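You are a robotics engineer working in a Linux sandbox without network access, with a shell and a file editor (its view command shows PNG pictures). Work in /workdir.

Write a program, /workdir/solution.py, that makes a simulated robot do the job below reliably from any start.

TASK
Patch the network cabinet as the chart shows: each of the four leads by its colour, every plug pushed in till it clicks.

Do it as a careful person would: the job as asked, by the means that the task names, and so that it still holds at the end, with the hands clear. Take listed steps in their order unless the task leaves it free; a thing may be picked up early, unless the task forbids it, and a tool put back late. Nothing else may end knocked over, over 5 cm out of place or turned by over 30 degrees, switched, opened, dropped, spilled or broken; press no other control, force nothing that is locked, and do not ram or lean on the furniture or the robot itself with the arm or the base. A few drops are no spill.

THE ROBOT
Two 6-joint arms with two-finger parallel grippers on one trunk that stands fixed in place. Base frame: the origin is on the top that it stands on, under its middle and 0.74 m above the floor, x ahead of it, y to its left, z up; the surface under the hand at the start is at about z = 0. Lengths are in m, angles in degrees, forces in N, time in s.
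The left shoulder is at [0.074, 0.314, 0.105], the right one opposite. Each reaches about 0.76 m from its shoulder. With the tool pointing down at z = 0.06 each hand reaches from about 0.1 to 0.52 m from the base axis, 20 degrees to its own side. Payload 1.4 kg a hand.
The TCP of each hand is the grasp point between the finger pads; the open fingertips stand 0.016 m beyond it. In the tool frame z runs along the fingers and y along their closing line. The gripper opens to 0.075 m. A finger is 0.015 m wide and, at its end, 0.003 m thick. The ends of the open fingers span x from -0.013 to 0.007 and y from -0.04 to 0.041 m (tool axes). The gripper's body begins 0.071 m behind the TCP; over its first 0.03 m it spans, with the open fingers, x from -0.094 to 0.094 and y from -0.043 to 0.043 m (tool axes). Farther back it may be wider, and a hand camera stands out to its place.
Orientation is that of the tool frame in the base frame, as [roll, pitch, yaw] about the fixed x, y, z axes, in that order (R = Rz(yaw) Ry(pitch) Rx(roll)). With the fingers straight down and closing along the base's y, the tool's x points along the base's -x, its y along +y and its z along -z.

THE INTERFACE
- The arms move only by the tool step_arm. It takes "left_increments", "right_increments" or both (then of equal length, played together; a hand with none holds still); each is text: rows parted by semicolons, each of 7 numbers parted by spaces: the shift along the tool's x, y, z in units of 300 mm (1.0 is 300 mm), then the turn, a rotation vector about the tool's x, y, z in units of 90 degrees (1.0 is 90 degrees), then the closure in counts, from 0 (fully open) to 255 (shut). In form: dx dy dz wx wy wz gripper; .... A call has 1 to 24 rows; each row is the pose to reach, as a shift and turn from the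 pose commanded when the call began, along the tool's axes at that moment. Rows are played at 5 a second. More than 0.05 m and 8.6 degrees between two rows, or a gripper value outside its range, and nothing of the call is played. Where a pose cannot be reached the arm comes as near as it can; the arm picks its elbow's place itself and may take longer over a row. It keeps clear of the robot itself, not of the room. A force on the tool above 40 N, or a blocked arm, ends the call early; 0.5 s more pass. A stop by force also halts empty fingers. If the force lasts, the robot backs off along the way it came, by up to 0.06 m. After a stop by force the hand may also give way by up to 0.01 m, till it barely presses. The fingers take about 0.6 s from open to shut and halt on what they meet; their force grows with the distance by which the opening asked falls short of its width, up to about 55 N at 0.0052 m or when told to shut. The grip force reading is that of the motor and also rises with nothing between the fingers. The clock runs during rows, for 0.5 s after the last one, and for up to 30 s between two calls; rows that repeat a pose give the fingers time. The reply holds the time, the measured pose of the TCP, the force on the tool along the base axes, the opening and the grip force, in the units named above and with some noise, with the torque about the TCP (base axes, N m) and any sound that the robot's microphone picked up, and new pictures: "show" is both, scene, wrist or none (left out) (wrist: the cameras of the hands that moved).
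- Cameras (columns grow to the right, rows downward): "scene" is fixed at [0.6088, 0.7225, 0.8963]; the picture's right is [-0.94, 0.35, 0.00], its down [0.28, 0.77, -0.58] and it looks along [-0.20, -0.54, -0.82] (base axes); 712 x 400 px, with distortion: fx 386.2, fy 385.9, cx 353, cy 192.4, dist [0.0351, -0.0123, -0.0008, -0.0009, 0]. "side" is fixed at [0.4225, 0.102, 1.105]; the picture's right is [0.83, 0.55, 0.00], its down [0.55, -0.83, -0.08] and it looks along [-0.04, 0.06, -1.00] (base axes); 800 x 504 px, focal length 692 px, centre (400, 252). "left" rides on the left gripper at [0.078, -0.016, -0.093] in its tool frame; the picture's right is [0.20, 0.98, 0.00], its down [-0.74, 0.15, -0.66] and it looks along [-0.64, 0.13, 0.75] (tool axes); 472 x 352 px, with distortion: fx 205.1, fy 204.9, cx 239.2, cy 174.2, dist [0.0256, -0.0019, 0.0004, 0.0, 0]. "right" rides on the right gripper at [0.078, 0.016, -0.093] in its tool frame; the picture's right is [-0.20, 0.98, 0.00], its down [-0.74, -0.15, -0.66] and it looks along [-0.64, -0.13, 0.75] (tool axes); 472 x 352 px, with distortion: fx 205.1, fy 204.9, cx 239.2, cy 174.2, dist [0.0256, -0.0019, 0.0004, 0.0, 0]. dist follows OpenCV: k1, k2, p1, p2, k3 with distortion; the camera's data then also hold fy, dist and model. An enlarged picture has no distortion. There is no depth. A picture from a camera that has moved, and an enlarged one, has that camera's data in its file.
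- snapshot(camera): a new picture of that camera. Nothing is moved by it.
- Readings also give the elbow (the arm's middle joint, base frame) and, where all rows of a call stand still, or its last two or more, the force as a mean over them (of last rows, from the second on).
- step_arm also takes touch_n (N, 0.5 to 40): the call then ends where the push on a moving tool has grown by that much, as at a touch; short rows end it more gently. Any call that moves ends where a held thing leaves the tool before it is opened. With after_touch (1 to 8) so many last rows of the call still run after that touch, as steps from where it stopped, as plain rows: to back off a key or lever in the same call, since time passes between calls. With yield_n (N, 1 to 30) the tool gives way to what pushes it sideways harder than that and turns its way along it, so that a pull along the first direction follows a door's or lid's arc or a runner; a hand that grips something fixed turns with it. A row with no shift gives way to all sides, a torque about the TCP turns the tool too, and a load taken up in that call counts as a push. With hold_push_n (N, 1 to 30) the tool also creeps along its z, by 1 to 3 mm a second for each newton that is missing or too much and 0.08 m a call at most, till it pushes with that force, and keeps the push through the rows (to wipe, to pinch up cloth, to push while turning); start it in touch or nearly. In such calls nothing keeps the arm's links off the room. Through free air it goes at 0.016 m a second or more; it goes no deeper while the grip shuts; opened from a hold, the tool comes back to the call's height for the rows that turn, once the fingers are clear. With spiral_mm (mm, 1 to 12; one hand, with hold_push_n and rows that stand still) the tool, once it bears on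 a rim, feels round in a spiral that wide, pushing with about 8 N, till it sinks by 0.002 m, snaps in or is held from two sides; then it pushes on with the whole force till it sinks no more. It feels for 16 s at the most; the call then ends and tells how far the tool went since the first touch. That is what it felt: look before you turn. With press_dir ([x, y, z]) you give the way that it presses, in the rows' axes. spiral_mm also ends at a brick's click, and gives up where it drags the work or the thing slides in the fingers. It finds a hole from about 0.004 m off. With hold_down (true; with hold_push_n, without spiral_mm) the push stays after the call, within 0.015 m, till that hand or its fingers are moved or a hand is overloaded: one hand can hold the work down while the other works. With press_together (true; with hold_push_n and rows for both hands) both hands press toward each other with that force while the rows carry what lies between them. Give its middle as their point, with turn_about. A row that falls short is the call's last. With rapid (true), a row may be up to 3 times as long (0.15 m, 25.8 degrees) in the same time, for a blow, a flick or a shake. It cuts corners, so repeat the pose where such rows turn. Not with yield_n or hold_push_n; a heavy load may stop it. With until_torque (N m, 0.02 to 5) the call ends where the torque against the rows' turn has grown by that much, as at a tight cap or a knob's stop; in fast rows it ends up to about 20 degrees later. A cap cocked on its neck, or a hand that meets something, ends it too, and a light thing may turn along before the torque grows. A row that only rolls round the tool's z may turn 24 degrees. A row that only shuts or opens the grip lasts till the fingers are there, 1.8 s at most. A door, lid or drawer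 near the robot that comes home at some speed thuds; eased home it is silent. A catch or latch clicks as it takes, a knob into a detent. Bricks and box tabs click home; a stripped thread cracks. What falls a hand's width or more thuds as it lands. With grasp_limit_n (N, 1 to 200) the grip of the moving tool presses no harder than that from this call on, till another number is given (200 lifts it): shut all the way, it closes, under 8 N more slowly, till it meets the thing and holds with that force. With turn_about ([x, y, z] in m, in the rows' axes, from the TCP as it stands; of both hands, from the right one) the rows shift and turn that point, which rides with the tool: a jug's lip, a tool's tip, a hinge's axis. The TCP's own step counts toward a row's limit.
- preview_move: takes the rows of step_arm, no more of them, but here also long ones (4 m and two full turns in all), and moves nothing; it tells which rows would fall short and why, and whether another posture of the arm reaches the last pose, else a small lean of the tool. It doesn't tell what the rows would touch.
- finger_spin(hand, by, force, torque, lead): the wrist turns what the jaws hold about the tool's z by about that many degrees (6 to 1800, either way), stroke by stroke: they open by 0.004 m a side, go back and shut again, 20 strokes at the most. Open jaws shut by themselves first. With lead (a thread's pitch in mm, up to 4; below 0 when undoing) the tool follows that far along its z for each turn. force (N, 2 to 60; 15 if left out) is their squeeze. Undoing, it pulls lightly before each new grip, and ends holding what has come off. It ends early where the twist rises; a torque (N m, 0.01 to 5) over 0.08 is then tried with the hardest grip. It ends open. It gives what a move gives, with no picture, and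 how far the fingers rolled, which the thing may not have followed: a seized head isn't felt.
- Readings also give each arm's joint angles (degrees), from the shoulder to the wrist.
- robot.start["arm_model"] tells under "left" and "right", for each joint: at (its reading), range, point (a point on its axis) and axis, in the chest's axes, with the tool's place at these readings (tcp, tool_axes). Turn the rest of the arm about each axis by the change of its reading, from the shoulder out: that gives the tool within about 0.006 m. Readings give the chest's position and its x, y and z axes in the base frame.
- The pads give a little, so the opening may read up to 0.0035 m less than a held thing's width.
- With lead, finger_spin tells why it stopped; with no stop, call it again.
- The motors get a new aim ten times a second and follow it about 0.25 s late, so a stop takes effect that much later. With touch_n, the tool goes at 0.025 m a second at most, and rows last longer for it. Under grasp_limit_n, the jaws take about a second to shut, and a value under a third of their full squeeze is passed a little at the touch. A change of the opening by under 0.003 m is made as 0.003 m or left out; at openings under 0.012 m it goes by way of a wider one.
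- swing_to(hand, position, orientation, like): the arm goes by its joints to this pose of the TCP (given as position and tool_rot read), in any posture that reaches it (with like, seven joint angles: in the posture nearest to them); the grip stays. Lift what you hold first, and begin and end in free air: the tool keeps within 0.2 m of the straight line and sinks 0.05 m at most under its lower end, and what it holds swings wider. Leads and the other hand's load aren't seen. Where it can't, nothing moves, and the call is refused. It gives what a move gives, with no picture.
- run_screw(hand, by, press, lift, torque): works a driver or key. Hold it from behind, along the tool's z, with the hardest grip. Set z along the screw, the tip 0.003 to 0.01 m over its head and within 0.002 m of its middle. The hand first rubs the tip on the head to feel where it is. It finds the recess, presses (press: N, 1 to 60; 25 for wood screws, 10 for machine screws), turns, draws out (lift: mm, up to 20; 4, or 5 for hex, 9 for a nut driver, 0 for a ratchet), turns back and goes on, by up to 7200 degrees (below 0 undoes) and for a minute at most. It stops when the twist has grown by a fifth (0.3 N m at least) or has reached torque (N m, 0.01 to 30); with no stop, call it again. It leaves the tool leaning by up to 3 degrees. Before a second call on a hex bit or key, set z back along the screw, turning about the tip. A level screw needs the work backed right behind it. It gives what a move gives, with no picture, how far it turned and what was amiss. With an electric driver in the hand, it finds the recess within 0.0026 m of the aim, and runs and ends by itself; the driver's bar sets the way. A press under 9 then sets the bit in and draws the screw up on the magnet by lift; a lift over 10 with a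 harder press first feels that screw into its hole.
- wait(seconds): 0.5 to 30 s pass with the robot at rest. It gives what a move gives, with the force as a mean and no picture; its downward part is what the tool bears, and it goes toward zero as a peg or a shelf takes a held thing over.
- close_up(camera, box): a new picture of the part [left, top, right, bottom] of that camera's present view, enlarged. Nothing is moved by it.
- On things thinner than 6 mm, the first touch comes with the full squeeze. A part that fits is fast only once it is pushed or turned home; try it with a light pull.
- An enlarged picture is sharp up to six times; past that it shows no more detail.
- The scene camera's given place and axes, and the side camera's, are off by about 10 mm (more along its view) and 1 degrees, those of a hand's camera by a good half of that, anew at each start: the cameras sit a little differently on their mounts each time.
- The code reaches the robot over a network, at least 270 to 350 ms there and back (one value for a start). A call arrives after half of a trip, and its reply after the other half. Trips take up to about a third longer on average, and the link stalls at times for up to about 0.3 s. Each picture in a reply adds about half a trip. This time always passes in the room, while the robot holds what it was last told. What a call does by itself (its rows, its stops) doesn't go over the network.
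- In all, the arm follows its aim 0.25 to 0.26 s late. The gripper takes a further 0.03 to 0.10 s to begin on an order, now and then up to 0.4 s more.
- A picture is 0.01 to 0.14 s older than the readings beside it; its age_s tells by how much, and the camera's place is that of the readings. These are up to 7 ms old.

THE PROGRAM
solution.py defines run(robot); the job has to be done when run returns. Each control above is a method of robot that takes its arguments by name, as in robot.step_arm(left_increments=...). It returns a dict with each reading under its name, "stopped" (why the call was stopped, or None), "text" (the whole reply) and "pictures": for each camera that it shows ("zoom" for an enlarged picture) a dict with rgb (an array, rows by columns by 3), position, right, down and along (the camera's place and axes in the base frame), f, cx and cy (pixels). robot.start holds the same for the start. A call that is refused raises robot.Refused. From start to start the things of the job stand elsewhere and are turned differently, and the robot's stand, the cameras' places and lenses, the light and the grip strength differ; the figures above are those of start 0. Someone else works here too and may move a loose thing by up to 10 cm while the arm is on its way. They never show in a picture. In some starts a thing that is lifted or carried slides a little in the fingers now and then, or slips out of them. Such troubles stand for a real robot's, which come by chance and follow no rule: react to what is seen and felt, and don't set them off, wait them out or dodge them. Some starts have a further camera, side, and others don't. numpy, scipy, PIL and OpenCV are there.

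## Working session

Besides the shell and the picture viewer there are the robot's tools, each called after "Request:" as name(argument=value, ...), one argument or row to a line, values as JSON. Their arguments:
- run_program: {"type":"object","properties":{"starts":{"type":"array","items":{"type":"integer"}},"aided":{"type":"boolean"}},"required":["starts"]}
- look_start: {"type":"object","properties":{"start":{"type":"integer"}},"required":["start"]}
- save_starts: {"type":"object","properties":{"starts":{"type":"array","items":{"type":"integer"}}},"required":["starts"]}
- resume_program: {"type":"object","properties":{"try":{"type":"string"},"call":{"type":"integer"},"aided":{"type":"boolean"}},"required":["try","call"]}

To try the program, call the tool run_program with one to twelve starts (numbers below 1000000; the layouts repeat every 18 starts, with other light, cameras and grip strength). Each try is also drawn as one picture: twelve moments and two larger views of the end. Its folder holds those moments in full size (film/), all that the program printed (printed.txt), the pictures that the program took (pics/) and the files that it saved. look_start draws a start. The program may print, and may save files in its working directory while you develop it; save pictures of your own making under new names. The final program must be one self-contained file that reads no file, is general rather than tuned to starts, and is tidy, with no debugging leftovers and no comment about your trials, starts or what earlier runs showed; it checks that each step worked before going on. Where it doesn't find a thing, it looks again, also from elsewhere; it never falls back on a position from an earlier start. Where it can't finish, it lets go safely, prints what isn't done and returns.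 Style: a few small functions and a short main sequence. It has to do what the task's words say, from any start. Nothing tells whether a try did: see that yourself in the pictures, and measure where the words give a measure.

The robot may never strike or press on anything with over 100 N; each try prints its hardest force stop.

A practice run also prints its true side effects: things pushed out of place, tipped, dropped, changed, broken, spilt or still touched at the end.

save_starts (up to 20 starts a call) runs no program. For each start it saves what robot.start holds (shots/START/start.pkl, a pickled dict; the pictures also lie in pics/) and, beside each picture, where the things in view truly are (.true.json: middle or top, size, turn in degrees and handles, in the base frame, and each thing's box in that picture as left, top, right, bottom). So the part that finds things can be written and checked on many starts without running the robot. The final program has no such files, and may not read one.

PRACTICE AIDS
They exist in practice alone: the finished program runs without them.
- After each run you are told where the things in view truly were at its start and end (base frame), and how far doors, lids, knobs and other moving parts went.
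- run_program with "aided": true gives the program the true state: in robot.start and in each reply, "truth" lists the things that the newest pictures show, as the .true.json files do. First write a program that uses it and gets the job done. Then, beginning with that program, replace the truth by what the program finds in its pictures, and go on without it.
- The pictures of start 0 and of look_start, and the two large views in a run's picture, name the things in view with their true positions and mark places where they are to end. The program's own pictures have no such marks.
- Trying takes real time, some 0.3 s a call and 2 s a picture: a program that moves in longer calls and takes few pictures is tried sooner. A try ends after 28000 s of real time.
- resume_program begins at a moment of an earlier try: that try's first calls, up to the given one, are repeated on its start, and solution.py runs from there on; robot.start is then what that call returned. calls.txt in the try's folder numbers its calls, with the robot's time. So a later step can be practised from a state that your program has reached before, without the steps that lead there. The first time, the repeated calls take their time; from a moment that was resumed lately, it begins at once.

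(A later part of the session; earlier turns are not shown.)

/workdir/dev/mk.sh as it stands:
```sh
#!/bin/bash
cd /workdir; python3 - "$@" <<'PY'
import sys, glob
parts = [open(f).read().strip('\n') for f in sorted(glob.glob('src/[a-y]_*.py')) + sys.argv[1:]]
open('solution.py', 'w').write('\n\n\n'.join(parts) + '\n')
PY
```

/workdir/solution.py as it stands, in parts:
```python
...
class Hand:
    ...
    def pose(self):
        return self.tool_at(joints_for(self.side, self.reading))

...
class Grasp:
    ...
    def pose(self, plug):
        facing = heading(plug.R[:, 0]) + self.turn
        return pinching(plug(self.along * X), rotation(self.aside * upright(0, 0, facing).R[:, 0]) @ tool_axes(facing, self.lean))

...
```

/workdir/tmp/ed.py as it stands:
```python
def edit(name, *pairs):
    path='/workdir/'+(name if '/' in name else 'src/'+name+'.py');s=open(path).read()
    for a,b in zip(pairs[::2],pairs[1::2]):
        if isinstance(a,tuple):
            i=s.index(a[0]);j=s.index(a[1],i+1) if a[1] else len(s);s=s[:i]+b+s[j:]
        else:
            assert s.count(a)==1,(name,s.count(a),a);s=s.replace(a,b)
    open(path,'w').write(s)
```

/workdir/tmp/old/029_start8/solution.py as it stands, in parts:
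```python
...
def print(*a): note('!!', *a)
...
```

```bash
cd /workdir && cat src/i_handle.py src/j_plug_in.py src/y_main.py
```

```text
# ------------------------------------------------------------------ taking a plug

LIGHT, EASY, FIRM = 4, 14, 50  # grips: a plug turns freely in the light one, and a socket can right it in the easy one
HEAVY = 9  # N, more than it takes to lift a lead
OPEN = 28  # the fingers' gap around a plug


def pinching(point, axes):
    """The tool's pose with its pinch at a point."""
    return Pose(point - axes @ PINCH, axes)


def above(pose):
    """The pose from which the fingers come down to a grasp."""
    return (pose + 14 * Z) @ Pose(-12 * Z)


class Grasp:
    """A way to take a lying plug. It is cheap with the camera over the nose, the hand about upright and room to spare."""

    def __init__(self, reverse, skew, lean, aside, hold, room):
        self.turn, self.lean, self.aside, (self.along, self.gap, cost), self.room = reverse + skew, lean, aside, hold, room
        self.awkward = reverse or self.along != HOLDS[0][0] or lean > 15  # it only serves to lay the plug anew
        self.cost = (cost + 35 * bool(self.awkward) + abs(lean) / 2 + max(lean, 0) / 2 + abs(aside)
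                     + abs(skew) * (.4 + (OPEN - self.gap) / 10) + 10 * (3 - room))

    def pose(self, plug):
        facing = heading(plug.R[:, 0]) + self.turn
        return pinching(plug(self.along * X), rotation(self.aside * upright(0, 0, facing).R[:, 0]) @ tool_axes(facing, self.lean))

    def fits(self, cell, pose):
        """Whether the fingers have room all the way from open to shut, so that no wall is between them."""
        edges = np.vstack([finger_edges(gap) for gap in range(self.gap, -1, -5)])
        return cell.room(pose(edges)).min() > self.room and cell.allows(pose, -5) and cell.allows(above(pose))

    def sweep(self, plug):
        """Points that the fingertips come down on and pass over."""
        return grid(Pose(plug(self.along * X), upright(0, 0, heading(plug.R[:, 0]) + self.turn).R), 7, self.gap / 2 + 4, 1)


class Slide(Grasp):
    """In place of a grasp, the shut fingers press on a plug that lies by a wall and draw it clear."""

    def pose(self, plug):
        return super().pose(plug) + 11 * Z

    def fits(self, cell, pose):
        return pose.p[2] < FACE and cell.way_out(pose.p) is not None and super().fits(cell, pose)

    def carry_out(self, cell, plug):
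        hand, pose = cell.hand, self.pose(plug)
        cell.failed.append(pose)
        cell.travel(above(pose), 0)
        lower_to(hand, pose, 11, 17 + plug.p[2])
        hand.line(hand.target + 42 * cell.way_out(pose.p), 4)
        let_go(hand)


HOLDS = ((-6, OPEN, 0), (-6, 21, 4), (8, OPEN, 4), (8, 21, 8), (20, 20, 16), (-27, 21, 12), (-27, 14, 18))  # place along the plug, gap, cost
GRASPS = [Grasp(*each) for each in product((0, 180), (0, -14, 14, -28, 28), (0, -10, 6, -22, 14, 26, 38), (0, -8, 8, -17, 17), HOLDS, (3, .5))]
GRASPS += [Slide(*each) for each in product((0, 180), (0,), (0, -20, 20), (0, -10, 10), ((0, 0, 8),), (3, .5))]
CABLE_GRASPS = [Grasp(*each) for each in product((0, 180), (0, -25, 25), (0, -20, 25), (0,), ((0, OPEN, 0), (0, 20, 8)), (3,))]


def best_grasp(cell, plug, grasps=GRASPS, inertia=0):
    """The cheapest grasp that has room and that the arm can get to, with its cost.

    Leads in the way and failures make it dearer, and `inertia` for each degree that the hand has to turn.
    """
    covered, here, refused = litter(cell, plug), cell.hand.target, []

    def cost(grasp):
        pose = grasp.pose(plug)
        tried = sum(np.exp(-(np.divide(pose.apart(each), (10, 25)) ** 2).sum()) for each in cell.failures_near(plug.p))
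        return grasp.cost + 500 * covered(grasp.sweep(plug)) + 30 * tried + inertia * here.apart(pose)[1]

    for grasp in sorted(grasps, key=cost):
        pose = grasp.pose(plug)
        if len(refused) < 20 and all(pose.apart(each)[1] > 15 for each in refused) and grasp.fits(cell, pose):
            if cell.route([above(pose), pose], LOW):
                return grasp, cost(grasp)
            refused.append(pose)
    return None, np.inf


def best_plug(cell, colour, near=None, inertia=0):
    """Of the lead's free plugs in sight, the one that is best to take, and its grasp; or None. One `near` a point is preferred."""
    def way(plug):
        return np.linalg.norm(plug.p - cell.cabinet.p) / 4 + (0 if near is None else np.linalg.norm(plug.p - near) / 2)

    plugs = (plug for plug in plugs_in_sight(cell, colour, near) if len(cell.failures_near(plug.p, cell.shifted)) < 3)
    most = 1 if inertia or cell.sockets_with(colour) else 2
    choices = [(plug, *best_grasp(cell, plug, GRASPS, inertia)) for plug in islice(plugs, most)]
    plug, grasp, _ = min(choices, key=lambda each: each[2] + way(each[0]), default=(None,) * 3)
    return grasp and (plug, grasp)


def approach(cell, colour, plug, grasp):
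    """Brings the open fingers over a plug. Gives the plug's pose as seen from there, and the grasp."""
    hand = cell.hand
    try:
        for attempt in range(5):
            last, pose, hand.closure = plug.p, grasp.pose(plug), closure_for(grasp.gap)
            hover = pose + 35 * Z if cell.allows(pose + 35 * Z) and cell.route([pose + 35 * Z], LOW) else above(pose)
            cell.travel(hover, CRUISE if hand.pose.apart(hover)[0] > 60 else 0)
            plug, grasp = best_plug(cell, colour, last, attempt / 6) or (None, None)
            if not plug:
                raise Trouble('the plug is gone or cannot be reached')
            cell.last_seen[colour] = plug.p
            if np.less(grasp.pose(plug).apart(pose), (9, 20)).all() or attempt > 1 and np.linalg.norm(plug.p - last) < 6:
                return plug, grasp
        raise Trouble('the plug does not stay where it is seen')
    except Trouble:
        cell.failed.append(pose)
        raise


def lower_to(hand, pose, force, way):
    hand.line(pose + 14 * Z)
    if hand.force[2] > 12:
        raise Trouble('the fingers have met something above the plug')
    hand.settle(pose + 14 * Z, 1.2, 3)
    hand.push(force, way)


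def grip_at(hand, pose):
    lower_to(hand, pose, 12, 19)
    hand.line(hand.target + max(hand.pose.p[2] - hand.target.p[2], 0) * Z)
    if hand.pose.p[2] > pose.p[2] + 7:
        raise Trouble('the fingers do not get down to the plug')
    hand.grip(0, FIRM)


def by_edges(colour, gap):
    return gap > (12.3 if colour == 'black' else 14.7)


def take(cell, colour, plug, grasp):
    """Sets the fingers down around a plug, grips it and lifts it. One that lies on an edge is gripped again from aside."""
    hand, pose = cell.hand, grasp.pose(plug)
    cell.failed.append(pose)
    hand.closure = closure_for(grasp.gap)
    cell.travel(above(pose), 0)
    grip_at(hand, pose)
    for aside in (20, -20, 13, -13):
        tilted = pinching(pose(PINCH), rotation(aside * level(pose.R[:, 0])) @ pose.R)
        if by_edges(colour, hand.gap) and not grasp.awkward and grasp.fits(cell, tilted):
            hand.grip(max(grasp.gap, 24))
            grip_at(hand, tilted)
    hand.line(hand.target + 20 * Z, 10)
    if hand.force[2] < -HEAVY:
        hand.line(pose, 5)
        hand.grip(grasp.gap + 3)
        raise Trouble('the fingers have caught something heavier than a lead')
    if not .8 < hand.gap < 19:
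        raise Trouble('the fingers have missed the plug')
    hand.load = np.array([*FINGERTIPS, *pose.local(plug([33 * X, -24 * X]))])
    cell.failed.pop()


def let_go(hand):
    hand.grip(OPEN)
    hand.load = FINGERTIPS
    hand.line(hand.target @ Pose(-35 * Z), 10)


def lay_down(cell, colour, axes, nose, height=8):
    """Lays the held plug beside the cabinet where it is easy to take. At the tool's `axes` its nose has the heading `nose`."""
    hand, last = cell.hand, cell.last_seen[colour]
    places = [cell.cabinet((u, v, 6)) for u in range(-300, 301, 20) for v in range(-240, 91, 30)]
    places = [place for place in places if np.linalg.norm(place - last) > 25 and cell.room(place) > 45
              and np.linalg.norm(place - SHOULDER[hand.side]) > 210]
    covered, options = litter(cell), []
    for place in places:
        cost = (np.linalg.norm(place - last) + 600 * covered(grid(Pose(place), 36, 36, 3)) + 2.5 * max(60 - cell.room(place), 0)
                + sum(3 * max(np.linalg.norm(place - each) - 200, 0) for each in cell.sockets_with(colour)))
        for turn in range(-180, 180, 15):
            if abs(wrap(nose + turn - cell.homeward(place))) < 70:
                goal, again = pinching(place + (height - 6) * Z, rotation(turn * Z) @ axes), pinching(place, tool_axes(nose + turn, 0))
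                options.append((cost + abs(turn) / 2 + 6 * max(16 - hand.margin(again + 35 * Z), 0), goal, again))
    goals = ((goal, again) for _, goal, again in sorted(options, key=lambda option: option[0])
             if cell.allows(again, 15) and cell.allows(goal, -5) and cell.allows(goal + 25 * Z))
    for goal, again in islice(goals, 60):
        if cell.route([goal + 20 * Z, goal, goal @ Pose(-45 * Z), again, again + 60 * Z], LOW - 15):
            cell.travel(goal + 20 * Z, LOW - 15)
            hand.push(12, 20)
            cell.last_seen[colour] = goal(PINCH) * (1, 1, 0)
            break
    let_go(hand)


class Held:
    """The plug between the fingers: its pose in the tool's frame, as last seen."""

    def __init__(self, cell, colour, expected):
        self.cell, self.hand, self.colour = cell, cell.hand, colour
        self.measure(expected)

    def measure(self, expected):
        """Looks at the plug: here, or else over the bare table. A black one does not show against the cabinet."""
        cell, hand = self.cell, self.hand
        if hand.gap < 9 or by_edges(self.colour, hand.gap):
            raise Trouble('the plug is not flat between the fingers')
        self.rolled = self.colour != 'black' and hand.gap < 12.3  # gripped by its broad faces
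        self.parts = plug_parts(self.colour, self.rolled)
        here = hand.target
        elsewhere = (pinching(cell.cabinet((u, v, 75)), here.R) for u in (-250, -200, 200, 250) for v in (20, -60, -140))
        elsewhere = (pose for pose in sorted(elsewhere, key=lambda pose: here.apart(pose)[0])
                     if hand.target.apart(pose)[0] > 45 and cell.allows(pose, 10) and cell.route([pose], LOW))
        for attempt in range(3):
            camera, middle = (cell.cabinet.local(hand.pose(point)) for point in (hand.mount.p, (0, 0, 22)))
            behind = camera + (middle - camera) * np.outer(camera[2] - (0, FACE), 1 / (camera - middle)[2])
            if self.colour != 'black' or not inside(behind, TRAY, 15).any() or attempt == 2:
                self.pose = fit_held(hand.look(hand.pose((0, 0, 18)), 3.2), self.colour, self.parts, expected)
                if self.pose:
                    self.tip, self.angle = self.pose(self.parts[2][:, 0].max() * X), droop(self.pose)
                    hand.load = np.array([*FINGERTIPS, self.tip, self.pose(-24 * X)])
                    return
            cell.travel(next(elsewhere, here), LOW)
        raise Trouble('the plug does not sit well in the fingers')

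    def tip_at(self, point, facing, tilt=0):
        """The tool's pose that has the plug's tip at a point and its nose `tilt` from straight down."""
        axes = tool_axes(facing, self.angle - tilt)
        return Pose(point - axes @ self.tip, axes)


def shift_lead(cell, colour, views):
    """Takes a lead by its cable and lays it beside the cabinet."""
    hand, cloud, cell.shifted = cell.hand, lead_cloud(cell, colour, views), len(cell.failed)
    for piece in cable_pieces(cloud) if len(cloud) else ():
        cell.view = min(views, key=lambda view: np.linalg.norm(view.project(piece.p) - view.centre * (1, .5)))
        grasp, cost = best_grasp(cell, piece, CABLE_GRASPS)
        if cost < 65:
            cell.travel(above(grasp.pose(piece)))
            take(cell, colour, piece, grasp)
            hand.load = np.array([*FINGERTIPS, 65 * Z])
            cell.last_seen[colour] = cell.cabinet((np.copysign(260, cell.cabinet.local(piece.p)[0]), 20, 0))
            return lay_down(cell, colour, tool_axes(0, 0), 0, 15)


def choose_plug(cell, colour, name):
    """Looks for the free plugs of a lead until it sees one that can be taken; gives it and the grasp."""
    near = cell.last_seen.get(colour, cell.cabinet((np.copysign(260, SOCKETS[name][0]), -70, 0)))
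    first = len(cell.hand.views)
    for anchor in cell.sockets_with(colour):
        near = anchor + (near - anchor) * min(1, 190 / np.linalg.norm(near - anchor))
    for pose in islice(viewpoints(cell, near), 10):
        cell.travel(pose)
        choice = best_plug(cell, colour)
        if choice:
            return choice
    shift_lead(cell, colour, cell.hand.views[first:])
    raise Trouble('no free plug lay so that it could be taken')


def fetch(cell, colour, name):
    """Finds a free plug of the lead and takes it. One that lies awkwardly is first laid anew."""
    for _ in range(4):
        plug, grasp = approach(cell, colour, *choose_plug(cell, colour, name))
        if isinstance(grasp, Slide):
            grasp.carry_out(cell, plug)
            continue
        take(cell, colour, plug, grasp)
        if not grasp.awkward:
            return Held(cell, colour, droop(grasp.pose(plug).inverse() @ plug))
        lay_down(cell, colour, grasp.pose(plug).R, heading(plug.R[:, 0]) + (grasp.turn + 90) % 180 - 90)
    raise Trouble('the plug keeps lying awkwardly')


# ------------------------------------------------------------------ plugging in

BESIDE = 15  # how far from a socket the tip is first set down
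STRAY = 5  # the calibrated arm is off by no more than this
SUNK = 1.9  # from this depth on the tip is in the mouth
PROBES = ((0, 0), (3, 0), (-3, 0), (0, 3), (0, -3), (6, 0), (-6, 0))  # where it feels for the mouth
ROCKS = ((7, 0, EASY), (0, 0, FIRM), (14, 0, FIRM), (8, 7, FIRM), (8, -7, FIRM))  # pushes on a plug that binds: ahead, aside, grip


def turning_path(cell, held, u, turn, lean, final):
    """Poses that dip the plug's tip behind the switch and draw it against the switch until the fingers are there too, and two
    that raise the hand again. They lie well beyond where the hand gets, since the wrist gives way."""
    def behind(distance, height, axes):
        return pinching(edge((0, distance, height)), axes)

    edge, tilt = cell.cabinet @ upright(u, SWITCH[3], turn, FACE), max(min(40, held.angle - 12), held.angle - lean)
    dipped = held.tip_at(edge((0, (8 if held.colour == 'black' else 6) + abs(turn) / 8, -13)), cell.front + turn, tilt)
    _, distance, height = edge.local(dipped(PINCH))
    leaning, end = dipped.R, tool_axes(cell.front + turn, final)
    return [behind(distance + 10, 38, leaning), behind(distance, min(max(height, 7), 11), leaning), behind(distance - 14, -2, leaning),
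            behind(-12, -4, dipped.toward(Pose(R=end), .2).R), behind(-14, -3, end), behind(13, 2, end), behind(14, 48, end)]


def loosen(hand):
    """Eases the grip until a plug can turn in it."""
    for _ in range(3):
        hand.grip(0, LIGHT)
        if hand.squeeze < 10:
            return
        hand.grip(0, FIRM)


def plan_turning(cell, held):
    """A turning path on the side from which the plug has come, and its final lean."""
    side = np.sign(cell.cabinet.local(cell.last_seen[held.colour])[0])
    taken = np.array([SOCKETS[name][0] for name in cell.plugged])

    def cost(option):
        u, turn, lean, final = option
        crowded = (30 - abs(u - taken)).max(initial=0)
        return abs(u - 90 * side) + 6 * crowded + 200 * (u * side < -10) + 4 * abs(turn) + 2 * final - 3 * lean

    options = sorted(product(range(-110, 111, 10), (0, -14, 14, -26, 26), (50, 43, 36), (-14, -4, 8)), key=cost)
    paths = ((turning_path(cell, held, *option), option[-1]) for option in options)
    for path, final in islice((each for each in paths if all(cell.allows(pose, -3) for pose in each[0])), 150):
        if cell.route([pose + -4 * cell.cabinet.R[:, 1] for pose in path], LOW):
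            return path, final
    raise Trouble('there is no room to turn the plug')


def turn_nose_down(cell, held):
    """Turns the plug between the fingers until it points nearly along them."""
    hand, enough = cell.hand, 26
    for attempt in range(5):
        if held.angle < enough:
            return
        if attempt == 4:
            raise Trouble('the plug cannot be turned nose down')
        path, final = plan_turning(cell, held)
        cell.travel(path[0], LOW)
        hand.settle(path[0], 1.5)
        loosen(hand)
        path = [pose + (hand.target.p - hand.pose.p) for pose in path]
        hand.trace(sum((straight(a, b, 4, 4) for a, b in zip([hand.target] + path[1:], path[1:5])), []))
        hand.grip(0, FIRM)
        hand.trace(straight(hand.target, path[5], 8) + straight(path[5], path[6], 12))
        held.measure(24 + .6 * final)
        enough = max(enough + 4, 34 + .6 * final)


def pose_at_socket(cell, held, name, attempt):
    """A pose of the tool that has the plug's tip at the mouth of a socket, with room to push it in, and the plug's tilt in it."""
    socket, side = cell.socket(name), 90 * np.sign(SOCKETS[name][0]) * (-1) ** attempt
    turns = side * np.array([0, 1, -1, 2, -2, 3, -3]) / 3 if name in ROUND else (side, -side) if held.rolled else (0,)
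    for tilt, turn in product((0, 4, -4, 8, -8, 12, -12, 16, 20), turns):
        pose = held.tip_at(socket, cell.front + turn, tilt)
        ahead = level(pose.R[:, 0])
        poses = [pose + (16 * Z - BESIDE * ahead), pose + 12 * Z, pose + -12 * Z]
        if all(cell.allows(each, -8) for each in poses) and cell.route([*poses, pose + (6 * ahead - 22 * Z)], LOW):
            return pose, tilt
    raise Trouble('the socket is out of reach')


def dab(held, point):
    """Lowers the plug's tip on a point, making up for the soft joints on the way, and presses lightly. Gives where it gets."""
    hand = held.hand
    for height in (10, 6.5, 3.5):
        hand.line(hand.target + (point + height * Z - hand.pose(held.tip)))
    hand.push(8, 20)
    return hand.pose(held.tip)


def enters(held, point):
    """Dabs at a point of a box's top and tells whether the tip sinks in. On the mouth's edge it sinks a little and is stirred."""
    hand = held.hand
    raise_tip(held, point[2] + 13)
    if .7 < point[2] - dab(held, point)[2] < SUNK:
        hand.trace([hand.target + step for step in (*7 * AROUND, 0 * Z)])
        hand.push(11 - hand.force[2], 5)
    return point[2] - hand.pose(held.tip)[2] >= SUNK


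def raise_tip(held, height):
    hand = held.hand
    slack = hand.target + (hand.pose(held.tip) - hand.target(held.tip))
    hand.trace(straight(hand.target, slack, 12) + straight(slack, slack + (height - slack(held.tip)[2]) * Z, 6))


def open_sockets(cell, view, names):
    """The pixels of those of these sockets that the view shows empty."""
    found = {name: find_socket(view, cell.cabinet, name, 6) for name in names if view.shows(cell.socket(name), 10)}
    return {name: pixel for name, pixel in found.items() if pixel is not None}


def feel_for_socket(cell, held, name, ahead):
    """Sets the tip down beside a socket, so that the camera has both on one plane. Gives where the hand has to think the socket."""
    tip = dab(held, cell.socket(name) - BESIDE * ahead + 3 * Z)
    view = cell.hand.look()
    sockets = open_sockets(cell, view, set(SOCKETS) - set(cell.plugged))
    if sockets:
        correct(view, cell.cabinet, sockets)
    mouth = view.at_height(sockets.get(name, view.project(cell.socket(name))), FACE)
    found = tip + (mouth - view.at_height(view.project(view.tool(held.tip)), FACE + .5)) * (1, 1, 0)
    error = (found - cell.socket(name)) * (1, 1, 0)
    return found - error * max(1 - STRAY / np.linalg.norm(error), 0)


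def press_home(hand, ahead, tilt):
    """Pushes a plug that stands in its socket until it clicks, rocking it if need be; tells whether it has."""
    if not hand.clicked and not tilt:
        hand.push(HARDEST, 40)
    for forth, aside, grip in ROCKS:
        aim = hand.pose + (forth * ahead + aside * np.cross(Z, ahead) - 1.5 * Z)
        if not hand.clicked and hand.reaches(aim + -6 * Z):
            hand.line(aim, 5)
            hand.grip(0, grip)
            if not hand.clicked:
                hand.push(1.5 * grip - hand.force[2], 45)
    hand.ease()
    return hand.clicked


def insert(cell, held, name, attempt):
    """Finds the socket's mouth with the upright plug and pushes it in. Tells whether it has clicked."""
    if not -2 < held.pose.local(17 * Z)[0] < 14.5:
        raise Trouble('the plug has slid too far between the fingers')
    hand, (pose, tilt) = cell.hand, pose_at_socket(cell, held, name, attempt)
    ahead = level(pose.R[:, 0])
    cell.travel(pose + (16 * Z - BESIDE * ahead), LOW)
    mouth = feel_for_socket(cell, held, name, ahead)
    if any(enters(held, mouth + forth * ahead + aside * np.cross(Z, ahead)) for forth, aside in PROBES):
        if press_home(hand, ahead, tilt):
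            return True
        hand.grip(0, FIRM)
    raise_tip(held, mouth[2] + 20)
    return False


def withdraw(cell):
    """Lets go of a plug in its socket. A hand that has turned toward the other leads turns back from under their arches."""
    let_go(cell.hand)
    here = cell.hand.target
    turn = wrap(heading(here.R[:, 0]) - cell.front)
    if abs(turn) > 20 and any(turn * (SOCKETS[name][0] - cell.cabinet.local(here.p)[0]) > 0 for name in cell.plugged):
        cell.travel(Pose(here.p, rotation(-turn * Z) @ here.R), 0)


# ------------------------------------------------------------------ the job

ORDER = ('green', 'red', 'yellow', 'black')  # from the middle of the cabinet outward


def attempted(step, *arguments):
    """Runs a step and tells whether it has worked."""
    try:
        step(*arguments)
    except Trouble as trouble:
        print('%s: %s' % (step.__name__, trouble))
        return False
    return True


def connect(cell, colour, name):
    """Puts a free plug of the lead into a socket."""
    held = fetch(cell, colour, name)
    for attempt in range(3):
        turn_nose_down(cell, held)
        if insert(cell, held, name, attempt):
            cell.plugged[name], cell.failed, cell.shifted = colour, [], 0
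            return withdraw(cell)
        held.measure(held.angle)
    raise Trouble('the plug does not click in')


def free_hand(cell, colour):
    """Lays down what the fingers hold and lifts the hand clear."""
    hand = cell.hand
    attempted(hand.line, hand.target + 15 * Z, 8)
    hand.steady()
    if not (hand.closure == 255 and hand.gap > .8 and attempted(lay_down, cell, colour, tool_axes(0, -20), 0, 26)):
        attempted(let_go, hand)


def follow_cabinet(cell):
    """Looks at the cabinet and takes up its new place if it has been moved."""
    score, guess = guess_cabinet(cell.hand.look())
    view = cell.hand.look((guess if score > .5 else cell.cabinet).p + FACE * Z, 1.7)
    sockets = {name: pixel for name, pixel in find_sockets(view, guess, 15).items() if name not in cell.plugged} if score > .5 else {}
    if len(sockets) > 1:
        fit = least_squares(lambda x: np.r_[socket_errors(view, guess @ upright(*x), sockets, view.pose), x / 10], np.zeros(3))
        found = guess @ upright(*fit.x)
        if abs(fit.fun).max() < 2 and np.greater(found.apart(cell.cabinet), (5, 2)).any():
            cell.cabinet = found
    return view


def inspect(cell):
    """Draws the arm back, looks at the cabinet and forgets the plugs that are no longer in their sockets."""
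    cell.travel(next(viewpoints(cell, cell.cabinet.p), cell.hand.tool_at(lookout(cell.hand, cell.cabinet.p, CRUISE))))
    view = follow_cabinet(cell)
    for name, colour in list(cell.plugged.items()):
        _, shade, hidden = sight(view, colour, .41)
        body = grid(Pose(cell.socket(name) + 16 * Z, view.pose.R), 6, 8, 1)
        seen = view.sample((~hidden).astype(np.float32), body)
        if seen.mean() > .3 and np.average(view.sample(shade, body), weights=seen) < .25:
            del cell.plugged[name]


def run(robot):
    try:
        cell, plan = survey(robot)
    except Trouble as trouble:
        return print('No lead is patched: %s.' % trouble)
    wanted = {name: colour for colour in ORDER for name in plan[colour]}
    for _ in range(3):
        for name, _ in product(wanted, range(6)):
            if name not in cell.plugged and not attempted(connect, cell, wanted[name], name):
                free_hand(cell, wanted[name])
                attempted(inspect, cell)
        attempted(inspect, cell)
        if cell.plugged == wanted:
            return print('All four leads are patched.')
    print('Not done:', ', '.join('%s plug in %s' % (colour, name) for name, colour in wanted.items() if name not in cell.plugged))
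```

```bash
cd /workdir/tmp && python3 - <<'E'
from ed import edit
edit('i_handle','30 * tried','50 * tried',"hand, last = cell.hand, cell.last_seen[colour]","hand, last = cell.hand, cell.last_seen.get(colour, cell.hand.pose.p)")
edit('y_main',"    except Trouble as trouble:\n        print('%s: %s'","    except (Trouble, ValueError, cv2.error) as trouble:\n        print('%s: %s'")
E
cd /workdir && dev/mk.sh && python3 tmp/lint.py; wc -l solution.py; rm -rf bak/src_065; cp -r src bak/src_065; cp solution.py bak/solution_065.py
```

```text
undefined set() unused {'run'}
1678 solution.py
```

Request:
run_program(
  starts=[144,145,146,147,148,149,150,151,152,153,154,155],
)

```text
start 144: the program ran to its end; ended at 876 s after 753 calls; force stops 0; side effects: none; picture: runs/065_start144/film.png
truly, at the start (base frame, m): yellow lead middle [0.531, 0.318, 0.003]; yellow plug middle [0.501, 0.425, 0.006], turned -153.0 degrees; yellow plug middle [0.462, 0.405, 0.006], turned -153.0 degrees; green lead middle [0.632, 0.413, 0.003]; green plug middle [0.574, 0.507, 0.006], turned -137.0 degrees; green plug middle [0.542, 0.476, 0.006], turned -137.0 degrees; red lead middle [0.192, 0.008, 0.003]; red plug middle [0.133, 0.101, 0.006], turned -136.0 degrees; red plug middle [0.101, 0.07, 0.006], turned -136.0 degrees; black lead middle [0.257, -0.179, 0.003]; black plug middle [0.167, -0.119, 0.006], turned -112.0 degrees; black plug middle [0.15, -0.16, 0.006], turned -112.0 degrees; patch chart middle [0.591, -0.086, 0.133], turned -137.0 degrees; network cabinet middle [0.381, 0.13, 0.021], turned -139.0 degrees
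truly, at the end (base frame, m): yellow lead middle [0.503, 0.202, 0.059]; yellow plug middle [0.424, 0.219, 0.055], turned -138.0 degrees; yellow plug middle [0.496, 0.169, 0.055], turned -138.0 degrees; green lead middle [0.467, 0.141, 0.102]; green plug middle [0.383, 0.184, 0.055], turned -139.0 degrees; green plug middle [0.426, 0.109, 0.055], turned -139.0 degrees; red lead middle [0.357, 0.092, 0.131]; red plug middle [0.392, 0.08, 0.055], turned -139.0 degrees; red plug middle [0.341, 0.147, 0.055], turned -139.0 degrees; black lead middle [0.318, 0.051, 0.152]; black plug middle [0.335, 0.031, 0.056], turned -138.0 degrees; black plug middle [0.291, 0.105, 0.056], turned -49.0 degrees; network cabinet middle [0.382, 0.13, 0.021], turned -139.0 degrees; patch chart middle [0.591, -0.086, 0.133], turned -137.0 degrees
connect: the plug is not flat between the fingers
All four leads are patched.

start 145: the program ran to its end; ended at 851 s after 727 calls; force stops 0; side effects: none; picture: runs/065_start145/film.png
truly, at the start (base frame, m): yellow lead middle [0.273, -0.112, 0.003]; yellow plug middle [0.164, -0.132, 0.006], turned -68.0 degrees; yellow plug middle [0.18, -0.173, 0.006], turned -68.0 degrees; green lead middle [0.22, 0.038, 0.003]; green plug middle [0.116, 0.001, 0.006], turned -59.0 degrees; green plug middle [0.139, -0.037, 0.006], turned -59.0 degrees; red lead middle [0.327, -0.628, 0.003]; red plug middle [0.219, -0.605, 0.006], turned -91.0 degrees; red plug middle [0.219, -0.649, 0.006], turned -91.0 degrees; black lead middle [0.162, -0.645, 0.003]; black plug middle [0.077, -0.579, 0.006], turned -83.0 degrees; black plug middle [0.082, -0.623, 0.006], turned -83.0 degrees; patch chart middle [0.499, -0.332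, 0.133], turned -98.0 degrees; network cabinet middle [0.241, -0.385, 0.021], turned -99.0 degrees
truly, at the end (base frame, m): yellow lead middle [0.268, -0.273, 0.157]; yellow plug middle [0.216, -0.289, 0.055], turned -99.0 degrees; yellow plug middle [0.303, -0.282, 0.055], turned -99.0 degrees; green lead middle [0.294, -0.319, 0.076]; green plug middle [0.207, -0.343, 0.055], turned -99.0 degrees; green plug middle [0.288, -0.373, 0.055], turned -99.0 degrees; red lead middle [0.238, -0.38, 0.147]; red plug middle [0.281, -0.418, 0.055], turned -97.0 degrees; red plug middle [0.198, -0.398, 0.055], turned 80.0 degrees; black lead middle [0.225, -0.536, 0.08]; black plug middle [0.269, -0.491, 0.058], turned -99.0 degrees; black plug middle [0.188, -0.463, 0.057], turned -100.0 degrees; patch chart middle [0.499, -0.332, 0.133], turned -98.0 degrees; network cabinet middle [0.24, -0.385, 0.021], turned -99.0 degrees
connect: the way is blocked
All four leads are patched.

start 146: the program ran to its end; ended at 1467 s after 1235 calls; force stops 4, the hardest at 43 N; side effects: none; picture: runs/065_start146/film.png
truly, at the start (base frame, m): yellow lead middle [0.659, 0.252, 0.003]; yellow plug middle [0.589, 0.337, 0.006], turned -129.0 degrees; yellow plug middle [0.561, 0.303, 0.006], turned -129.0 degrees; green lead middle [0.554, 0.399, 0.003]; green plug middle [0.48, 0.479, 0.006], turned -130.0 degrees; green plug middle [0.452, 0.445, 0.006], turned -130.0 degrees; red lead middle [0.291, -0.029, 0.003]; red plug middle [0.206, 0.041, 0.006], turned -118.0 degrees; red plug middle [0.185, 0.002, 0.006], turned -118.0 degrees; black lead middle [0.188, -0.117, 0.003]; black plug middle [0.123, -0.03, 0.006], turned -132.0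 degrees; black plug middle [0.094, -0.063, 0.006], turned -132.0 degrees; network cabinet middle [0.403, 0.156, 0.021], turned -119.0 degrees; patch chart middle [0.648, -0.027, 0.133], turned -145.0 degrees
truly, at the end (base frame, m): yellow lead middle [0.484, 0.274, 0.143]; yellow plug middle [0.412, 0.254, 0.055], turned -119.0 degrees; yellow plug middle [0.496, 0.232, 0.055], turned -118.0 degrees; green lead middle [0.439, 0.207, 0.076]; green plug middle [0.385, 0.206, 0.055], turned 63.0 degrees; green plug middle [0.453, 0.152, 0.055], turned -118.0 degrees; red lead middle [0.396, 0.134, 0.159]; red plug middle [0.431, 0.112, 0.055], turned -119.0 degrees; red plug middle [0.358, 0.157, 0.055], turned -119.0 degrees; black lead middle [0.372, 0.062, 0.154]; black plug middle [0.395, 0.047, 0.057], turned -117.0 degrees; black plug middle [0.329, 0.1, 0.057], turned -28.0 degrees; network cabinet middle [0.404, 0.156, 0.021], turned -119.0 degrees
connect: the plug is not flat between the fingers
connect: the plug has slid too far between the fingers
connect: the plug is not flat between the fingers
connect: the plug cannot be turned nose down
All four leads are patched.

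start 147: the program ran to its end; ended at 1818 s after 1667 calls; force stops 0; side effects: none; picture: runs/065_start147/film.png
truly, at the start (base frame, m): yellow lead middle [0.514, 0.333, 0.014]; yellow plug middle [0.475, 0.434, 0.006], turned -149.0 degrees; yellow plug middle [0.437, 0.412, 0.006], turned -149.0 degrees; green lead middle [0.59, 0.28, 0.003]; green plug middle [0.573, 0.389, 0.006], turned -160.0 degrees; green plug middle [0.532, 0.374, 0.006], turned -160.0 degrees; red lead middle [0.245, -0.013, 0.003]; red plug middle [0.165, 0.062, 0.006], turned -122.0 degrees; red plug middle [0.142, 0.025, 0.006], turned -122.0 degrees; black lead middle [0.234, -0.196, 0.003]; black plug middle [0.207, -0.091, 0.006], turned -154.0 degrees; black plug middle [0.167, -0.11, 0.006], turned -154.0 degrees; network cabinet middle [0.4, 0.191, 0.021], turned -135.0 degrees; patch chart middle [0.699, 0.007, 0.133], turned -141.0 degrees
truly, at the end (base frame, m): yellow lead middle [0.557, 0.235, 0.035]; yellow plug middle [0.478, 0.337, 0.006], turned -137.0 degrees; yellow plug middle [0.511, 0.239, 0.055], turned -134.0 degrees; green lead middle [0.47, 0.219, 0.094]; green plug middle [0.446, 0.174, 0.055], turned -133.0 degrees; green plug middle [0.397, 0.244, 0.055], turned 45.0 degrees; red lead middle [0.361, 0.153, 0.135]; red plug middle [0.414, 0.141, 0.055], turned -136.0 degrees; red plug middle [0.358, 0.205, 0.055], turned -135.0 degrees; black lead middle [0.346, 0.11, 0.154]; black plug middle [0.362, 0.088, 0.057], turned -134.0 degrees; black plug middle [0.313, 0.158, 0.057], turned -45.0 degrees; network cabinet middle [0.4, 0.191, 0.021], turned -135.0 degrees
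connect: the arm was stopped on its way
connect: the plug has slid too far between the fingers
connect: no free plug lay so that it could be taken
connect: no free plug lay so that it could be taken
connect: no free plug lay so that it could be taken
connect: no free plug lay so that it could be taken
connect: no free plug lay so that it could be taken
connect: no free plug lay so that it could be taken
connect: no free plug lay so that it could be taken
connect: no free plug lay so that it could be taken
connect: no free plug lay so that it could be taken
connect: no free plug lay so that it could be taken
connect: no free plug lay so that it could be taken
connect: no free plug lay so that it could be taken
connect: no free plug lay so that it could be taken
connect: no free plug lay so that it could be taken
connect: no free plug lay so that it could be taken
connect: no free plug lay so that it could be taken
connect: no free plug lay so that it could be taken
connect: no free plug lay so that it could be taken
Not done: yellow plug in UPLINK

start 148: the program ran to its end; ended at 767 s after 650 calls; force stops 0; side effects: none; picture: runs/065_start148/film.png
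truly, at the start (base frame, m): yellow lead middle [0.348, -0.021, 0.003]; yellow plug middle [0.261, 0.047, 0.006], turned -116.0 degrees; yellow plug middle [0.241, 0.007, 0.006], turned -116.0 degrees; green lead middle [0.47, 0.075, 0.003]; green plug middle [0.383, 0.136, 0.006], turned -122.0 degrees; green plug middle [0.36, 0.099, 0.006], turned -122.0 degrees; red lead middle [0.356, -0.504, 0.003]; red plug middle [0.249, -0.476, 0.006], turned -93.0 degrees; red plug middle [0.247, -0.52, 0.006], turned -93.0 degrees; black lead middle [0.228, -0.429, 0.003]; black plug middle [0.122, -0.449, 0.006], turned -67.0 degrees; black plug middle [0.139, -0.49, 0.006], turned -67.0 degrees; network cabinet middle [0.297, -0.218, 0.021], turned -113.0 degrees; patch chart middle [0.59, -0.179, 0.133], turned -93.0 degrees
truly, at the end (base frame, m): yellow lead middle [0.388, -0.078, 0.092]; yellow plug middle [0.296, -0.119, 0.055], turned -113.0 degrees; yellow plug middle [0.383, -0.132, 0.055], turned -112.0 degrees; green lead middle [0.359, -0.157, 0.068]; green plug middle [0.274, -0.17, 0.055], turned -113.0 degrees; green plug middle [0.346, -0.217, 0.055], turned -112.0 degrees; red lead middle [0.31, -0.284, 0.127]; red plug middle [0.328, -0.259, 0.056], turned -113.0 degrees; red plug middle [0.252, -0.221, 0.055], turned -113.0 degrees; black lead middle [0.277, -0.338, 0.141]; black plug middle [0.299, -0.327, 0.057], turned -113.0 degrees; black plug middle [0.227, -0.28, 0.056], turned -23.0 degrees; network cabinet middle [0.297, -0.218, 0.021], turned -113.0 degrees; patch chart middle [0.59, -0.179, 0.133], turned -93.0 degrees
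All four leads are patched.

start 149: the program ran to its end; ended at 1283 s after 1075 calls; force stops 1, the hardest at 45 N; side effects: none; picture: runs/065_start149/film.png
truly, at the start (base frame, m): yellow lead middle [0.208, -0.05, 0.003]; yellow plug middle [0.129, -0.127, 0.006], turned -34.0 degrees; yellow plug middle [0.165, -0.152, 0.006], turned -34.0 degrees; green lead middle [0.163, 0.137, 0.003]; green plug middle [0.126, 0.033, 0.006], turned -8.0 degrees; green plug middle [0.17, 0.026, 0.006], turned -8.0 degrees; red lead middle [0.68, -0.257, 0.003]; red plug middle [0.589, -0.312, 0.006], turned -54.0 degrees; red plug middle [0.615, -0.348, 0.006], turned -54.0 degrees; black lead middle [0.532, -0.394, 0.003]; black plug middle [0.425, -0.424, 0.006], turned -45.0 degrees; black plug middle [0.456, -0.455, 0.006], turned -45.0 degrees; network cabinet middle [0.44, -0.16, 0.021], turned -61.0 degrees; patch chart middle [0.684, -0.021, 0.133], turned -46.0 degrees
truly, at the end (base frame, m): yellow lead middle [0.425, -0.094, 0.137]; yellow plug middle [0.362, -0.1, 0.055], turned 120.0 degrees; yellow plug middle [0.425, -0.04, 0.055], turned -63.0 degrees; green lead middle [0.436, -0.127, 0.141]; green plug middle [0.388, -0.149, 0.055], turned -61.0 degrees; green plug middle [0.47, -0.121, 0.055], turned -61.0 degrees; red lead middle [0.487, -0.188, 0.08]; red plug middle [0.492, -0.16, 0.055], turned -62.0 degrees; red plug middle [0.415, -0.197, 0.055], turned 117.0 degrees; black lead middle [0.517, -0.289, 0.115]; black plug middle [0.528, -0.225, 0.058], turned -62.0 degrees; black plug middle [0.447, -0.253, 0.057], turned -62.0 degrees; network cabinet middle [0.44, -0.16, 0.021], turned -61.0 degrees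; patch chart middle [0.684, -0.021, 0.133], turned -46.0 degrees
connect: the plug is not flat between the fingers
connect: the plug is gone or cannot be reached
connect: the plug is gone or cannot be reached
connect: the plug is gone or cannot be reached
connect: no free plug lay so that it could be taken
All four leads are patched.

start 150: the program ran to its end; ended at 805 s after 673 calls; force stops 0; side effects: none; picture: runs/065_start150/film.png
truly, at the start (base frame, m): yellow lead middle [0.259, 0.083, 0.003]; yellow plug middle [0.211, -0.014, 0.006], turned -18.0 degrees; yellow plug middle [0.253, -0.028, 0.006], turned -18.0 degrees; green lead middle [0.186, 0.133, 0.003]; green plug middle [0.108, 0.055, 0.006], turned -33.0 degrees; green plug middle [0.144, 0.03, 0.006], turned -33.0 degrees; red lead middle [0.515, -0.288, 0.003]; red plug middle [0.45, -0.38, 0.006], turned -14.0 degrees; red plug middle [0.492, -0.391, 0.006], turned -14.0 degrees; black lead middle [0.567, -0.458, 0.003]; black plug middle [0.479, -0.52, 0.006], turned -43.0 degrees; black plug middle [0.511, -0.55, 0.006], turned -43.0 degrees; network cabinet middle [0.335, -0.213, 0.021], turned -44.0 degrees; patch chart middle [0.496, 0.024, 0.133], turned -55.0 degrees
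truly, at the end (base frame, m): yellow lead middle [0.314, -0.177, 0.099]; yellow plug middle [0.243, -0.179, 0.055], turned 137.0 degrees; yellow plug middle [0.286, -0.103, 0.055], turned -46.0 degrees; green lead middle [0.327, -0.13, 0.104]; green plug middle [0.282, -0.217, 0.055], turned -44.0 degrees; green plug middle [0.352, -0.167, 0.055], turned -44.0 degrees; red lead middle [0.403, -0.233, 0.115]; red plug middle [0.385, -0.199, 0.055], turned -45.0 degrees; red plug middle [0.322, -0.256, 0.055], turned -44.0 degrees; black lead middle [0.429, -0.279, 0.15]; black plug middle [0.438, -0.251, 0.057], turned -45.0 degrees; black plug middle [0.368, -0.301, 0.058], turned 45.0 degrees; network cabinet middle [0.335, -0.213, 0.021], turned -44.0 degrees; patch chart middle [0.496, 0.024, 0.133], turned -55.0 degrees
All four leads are patched.

start 151: the program ran to its end; ended at 955 s after 809 calls; force stops 0; side effects: none; picture: runs/065_start151/film.png
truly, at the start (base frame, m): yellow lead middle [0.259, 0.102, 0.003]; yellow plug middle [0.179, 0.027, 0.006], turned -35.0 degrees; yellow plug middle [0.215, 0.001, 0.006], turned -35.0 degrees; green lead middle [0.152, 0.183, 0.003]; green plug middle [0.055, 0.13, 0.006], turned -50.0 degrees; green plug middle [0.084, 0.097, 0.006], turned -50.0 degrees; red lead middle [0.387, -0.294, 0.003]; red plug middle [0.297, -0.294, 0.006], turned -20.0 degrees; red plug middle [0.338, -0.309, 0.006], turned -20.0 degrees; black lead middle [0.742, -0.297, 0.003]; black plug middle [0.634, -0.286, 0.006], turned -84.0 degrees; black plug middle [0.638, -0.329, 0.006], turned -84.0 degrees; network cabinet middle [0.374, -0.114, 0.021], turned -47.0 degrees; patch chart middle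 [0.587, 0.089, 0.133], turned -37.0 degrees
truly, at the end (base frame, m): yellow lead middle [0.315, -0.062, 0.15]; yellow plug middle [0.284, -0.077, 0.055], turned 134.0 degrees; yellow plug middle [0.33, -0.002, 0.055], turned -48.0 degrees; green lead middle [0.368, -0.111, 0.148]; green plug middle [0.321, -0.116, 0.055], turned 135.0 degrees; green plug middle [0.394, -0.069, 0.055], turned -49.0 degrees; red lead middle [0.413, -0.18, 0.065]; red plug middle [0.425, -0.102, 0.055], turned -47.0 degrees; red plug middle [0.359, -0.156, 0.055], turned -47.0 degrees; black lead middle [0.459, -0.18, 0.152]; black plug middle [0.475, -0.156, 0.056], turned -46.0 degrees; black plug middle [0.404, -0.203, 0.057], turned 43.0 degrees; network cabinet middle [0.374, -0.114, 0.021], turned -47.0 degrees
All four leads are patched.

start 152: the program ran to its end; ended at 892 s after 743 calls; force stops 0; side effects: none; picture: runs/065_start152/film.png
truly, at the start (base frame, m): yellow lead middle [0.602, 0.276, 0.003]; yellow plug middle [0.563, 0.38, 0.006], turned -148.0 degrees; yellow plug middle [0.526, 0.356, 0.006], turned -148.0 degrees; green lead middle [0.635, 0.496, 0.003]; green plug middle [0.544, 0.558, 0.006], turned -113.0 degrees; green plug middle [0.527, 0.517, 0.006], turned -113.0 degrees; red lead middle [0.26, 0.013, 0.003]; red plug middle [0.191, 0.099, 0.006], turned -130.0 degrees; red plug middle [0.163, 0.065, 0.006], turned -130.0 degrees; black lead middle [0.14, 0.0, 0.003]; black plug middle [0.094, 0.098, 0.006], turned -143.0 degrees; black plug middle [0.059, 0.072, 0.006], turned -143.0 degrees; network cabinet middle [0.401, 0.185, 0.021], turned -129.0 degrees; patch chart middle [0.67, 0.078, 0.133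], turned -141.0 degrees
truly, at the end (base frame, m): yellow lead middle [0.48, 0.261, 0.158]; yellow plug middle [0.428, 0.28, 0.055], turned -129.0 degrees; yellow plug middle [0.507, 0.243, 0.055], turned -129.0 degrees; green lead middle [0.395, 0.172, 0.07]; green plug middle [0.393, 0.238, 0.055], turned -131.0 degrees; green plug middle [0.449, 0.172, 0.055], turned -128.0 degrees; red lead middle [0.395, 0.115, 0.113]; red plug middle [0.42, 0.137, 0.055], turned -130.0 degrees; red plug middle [0.358, 0.195, 0.055], turned -129.0 degrees; black lead middle [0.348, 0.101, 0.154]; black plug middle [0.372, 0.079, 0.056], turned -129.0 degrees; black plug middle [0.316, 0.145, 0.056], turned -39.0 degrees; network cabinet middle [0.401, 0.185, 0.021], turned -129.0 degrees
connect: the plug does not sit well in the fingers
All four leads are patched.

start 153: the program ran to its end; ended at 1115 s after 932 calls; force stops 4, the hardest at 47 N; side effects: none; picture: runs/065_start153/film.png
truly, at the start (base frame, m): yellow lead middle [0.235, -0.052, 0.003]; yellow plug middle [0.15, -0.113, 0.006], turned -54.0 degrees; yellow plug middle [0.176, -0.148, 0.006], turned -54.0 degrees; green lead middle [0.253, 0.15, 0.003]; green plug middle [0.153, 0.103, 0.006], turned -53.0 degrees; green plug middle [0.179, 0.067, 0.006], turned -54.0 degrees; red lead middle [0.44, -0.3, 0.003]; red plug middle [0.338, -0.342, 0.006], turned -57.0 degrees; red plug middle [0.362, -0.378, 0.006], turned -57.0 degrees; black lead middle [0.57, -0.347, 0.003]; black plug middle [0.477, -0.402, 0.006], turned -48.0 degrees; black plug middle [0.506, -0.435, 0.006], turned -48.0 degrees; network cabinet middle [0.425, -0.099, 0.021], turned -70.0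 degrees; patch chart middle [0.616, 0.088, 0.133], turned -43.0 degrees
truly, at the end (base frame, m): yellow lead middle [0.397, 0.052, 0.07]; yellow plug middle [0.357, -0.029, 0.055], turned -69.0 degrees; yellow plug middle [0.429, 0.02, 0.055], turned -68.0 degrees; green lead middle [0.444, -0.016, 0.1]; green plug middle [0.376, -0.081, 0.055], turned -69.0 degrees; green plug middle [0.461, -0.066, 0.056], turned -69.0 degrees; red lead middle [0.463, -0.15, 0.071]; red plug middle [0.477, -0.109, 0.055], turned -71.0 degrees; red plug middle [0.396, -0.133, 0.056], turned 110.0 degrees; black lead middle [0.481, -0.196, 0.152]; black plug middle [0.503, -0.178, 0.058], turned -69.0 degrees; black plug middle [0.42, -0.193, 0.057], turned 20.0 degrees; network cabinet middle [0.426, -0.1, 0.021], turned -69.0 degrees; patch chart middle [0.616, 0.088, 0.133], turned -43.0 degrees
connect: the plug is not flat between the fingers
connect: the plug has slid too far between the fingers
All four leads are patched.

start 154: the program ran to its end; ended at 972 s after 795 calls; force stops 0; side effects: none; picture: runs/065_start154/film.png
truly, at the start (base frame, m): yellow lead middle [0.139, -0.046, 0.003]; yellow plug middle [0.059, -0.124, 0.006], turned -31.0 degrees; yellow plug middle [0.096, -0.147, 0.006], turned -31.0 degrees; green lead middle [0.213, 0.129, 0.003]; green plug middle [0.127, 0.06, 0.006], turned -40.0 degrees; green plug middle [0.16, 0.032, 0.006], turned -40.0 degrees; red lead middle [0.653, -0.224, 0.003]; red plug middle [0.564, -0.275, 0.006], turned -57.0 degrees; red plug middle [0.588, -0.312, 0.006], turned -57.0 degrees; black lead middle [0.62, -0.41, 0.003]; black plug middle [0.519, -0.45, 0.006],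 turned -57.0 degrees; black plug middle [0.543, -0.487, 0.006], turned -57.0 degrees; network cabinet middle [0.374, -0.15, 0.021], turned -70.0 degrees; patch chart middle [0.629, 0.029, 0.133], turned -46.0 degrees
truly, at the end (base frame, m): yellow lead middle [0.352, -0.048, 0.158]; yellow plug middle [0.306, -0.079, 0.055], turned -70.0 degrees; yellow plug middle [0.379, -0.03, 0.055], turned -70.0 degrees; green lead middle [0.378, -0.099, 0.079]; green plug middle [0.325, -0.13, 0.056], turned 110.0 degrees; green plug middle [0.41, -0.117, 0.055], turned -70.0 degrees; red lead middle [0.397, -0.134, 0.133]; red plug middle [0.426, -0.159, 0.055], turned -68.0 degrees; red plug middle [0.344, -0.182, 0.056], turned 109.0 degrees; black lead middle [0.429, -0.242, 0.152]; black plug middle [0.451, -0.229, 0.057], turned -70.0 degrees; black plug middle [0.367, -0.244, 0.057], turned 20.0 degrees; network cabinet middle [0.375, -0.15, 0.021], turned -70.0 degrees
connect: the plug is not flat between the fingers
connect: the plug has slid too far between the fingers
All four leads are patched.

start 155: the program ran to its end; ended at 1396 s after 1143 calls; force stops 2, the hardest at 43 N; side effects: none; picture: runs/065_start155/film.png
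truly, at the start (base frame, m): yellow lead middle [0.304, 0.115, 0.003]; yellow plug middle [0.203, 0.071, 0.006], turned -55.0 degrees; yellow plug middle [0.228, 0.035, 0.006], turned -55.0 degrees; green lead middle [0.095, 0.014, 0.003]; green plug middle [0.055, -0.089, 0.006], turned -10.0 degrees; green plug middle [0.098, -0.097, 0.006], turned -10.0 degrees; red lead middle [0.546, -0.332, 0.003]; red plug middle [0.464, -0.406, 0.006], turned -36.0 degrees; red plug middle [0.5, -0.432, 0.006], turned -36.0 degrees; black lead middle [0.561, -0.443, 0.003]; black plug middle [0.466, -0.495, 0.006], turned -50.0 degrees; black plug middle [0.494, -0.529, 0.006], turned -50.0 degrees; network cabinet middle [0.329, -0.189, 0.021], turned -54.0 degrees; patch chart middle [0.596, 0.0, 0.133], turned -50.0 degrees
truly, at the end (base frame, m): yellow lead middle [0.305, -0.138, 0.134]; yellow plug middle [0.245, -0.14, 0.055], turned 126.0 degrees; yellow plug middle [0.3, -0.071, 0.055], turned -56.0 degrees; green lead middle [0.284, -0.161, 0.142]; green plug middle [0.276, -0.184, 0.055], turned -56.0 degrees; green plug middle [0.354, -0.146, 0.055], turned -53.0 degrees; red lead middle [0.398, -0.22, 0.071]; red plug middle [0.38, -0.183, 0.055], turned -54.0 degrees; red plug middle [0.309, -0.228, 0.055], turned -56.0 degrees; black lead middle [0.432, -0.24, 0.066]; black plug middle [0.424, -0.243, 0.057], turned -55.0 degrees; black plug middle [0.347, -0.281, 0.056], turned 35.0 degrees; network cabinet middle [0.329, -0.189, 0.021], turned -54.0 degrees; patch chart middle [0.596, 0.0, 0.133], turned -50.0 degrees
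connect: the plug is not flat between the fingers
connect: the plug does not click in
All four leads are patched.
```

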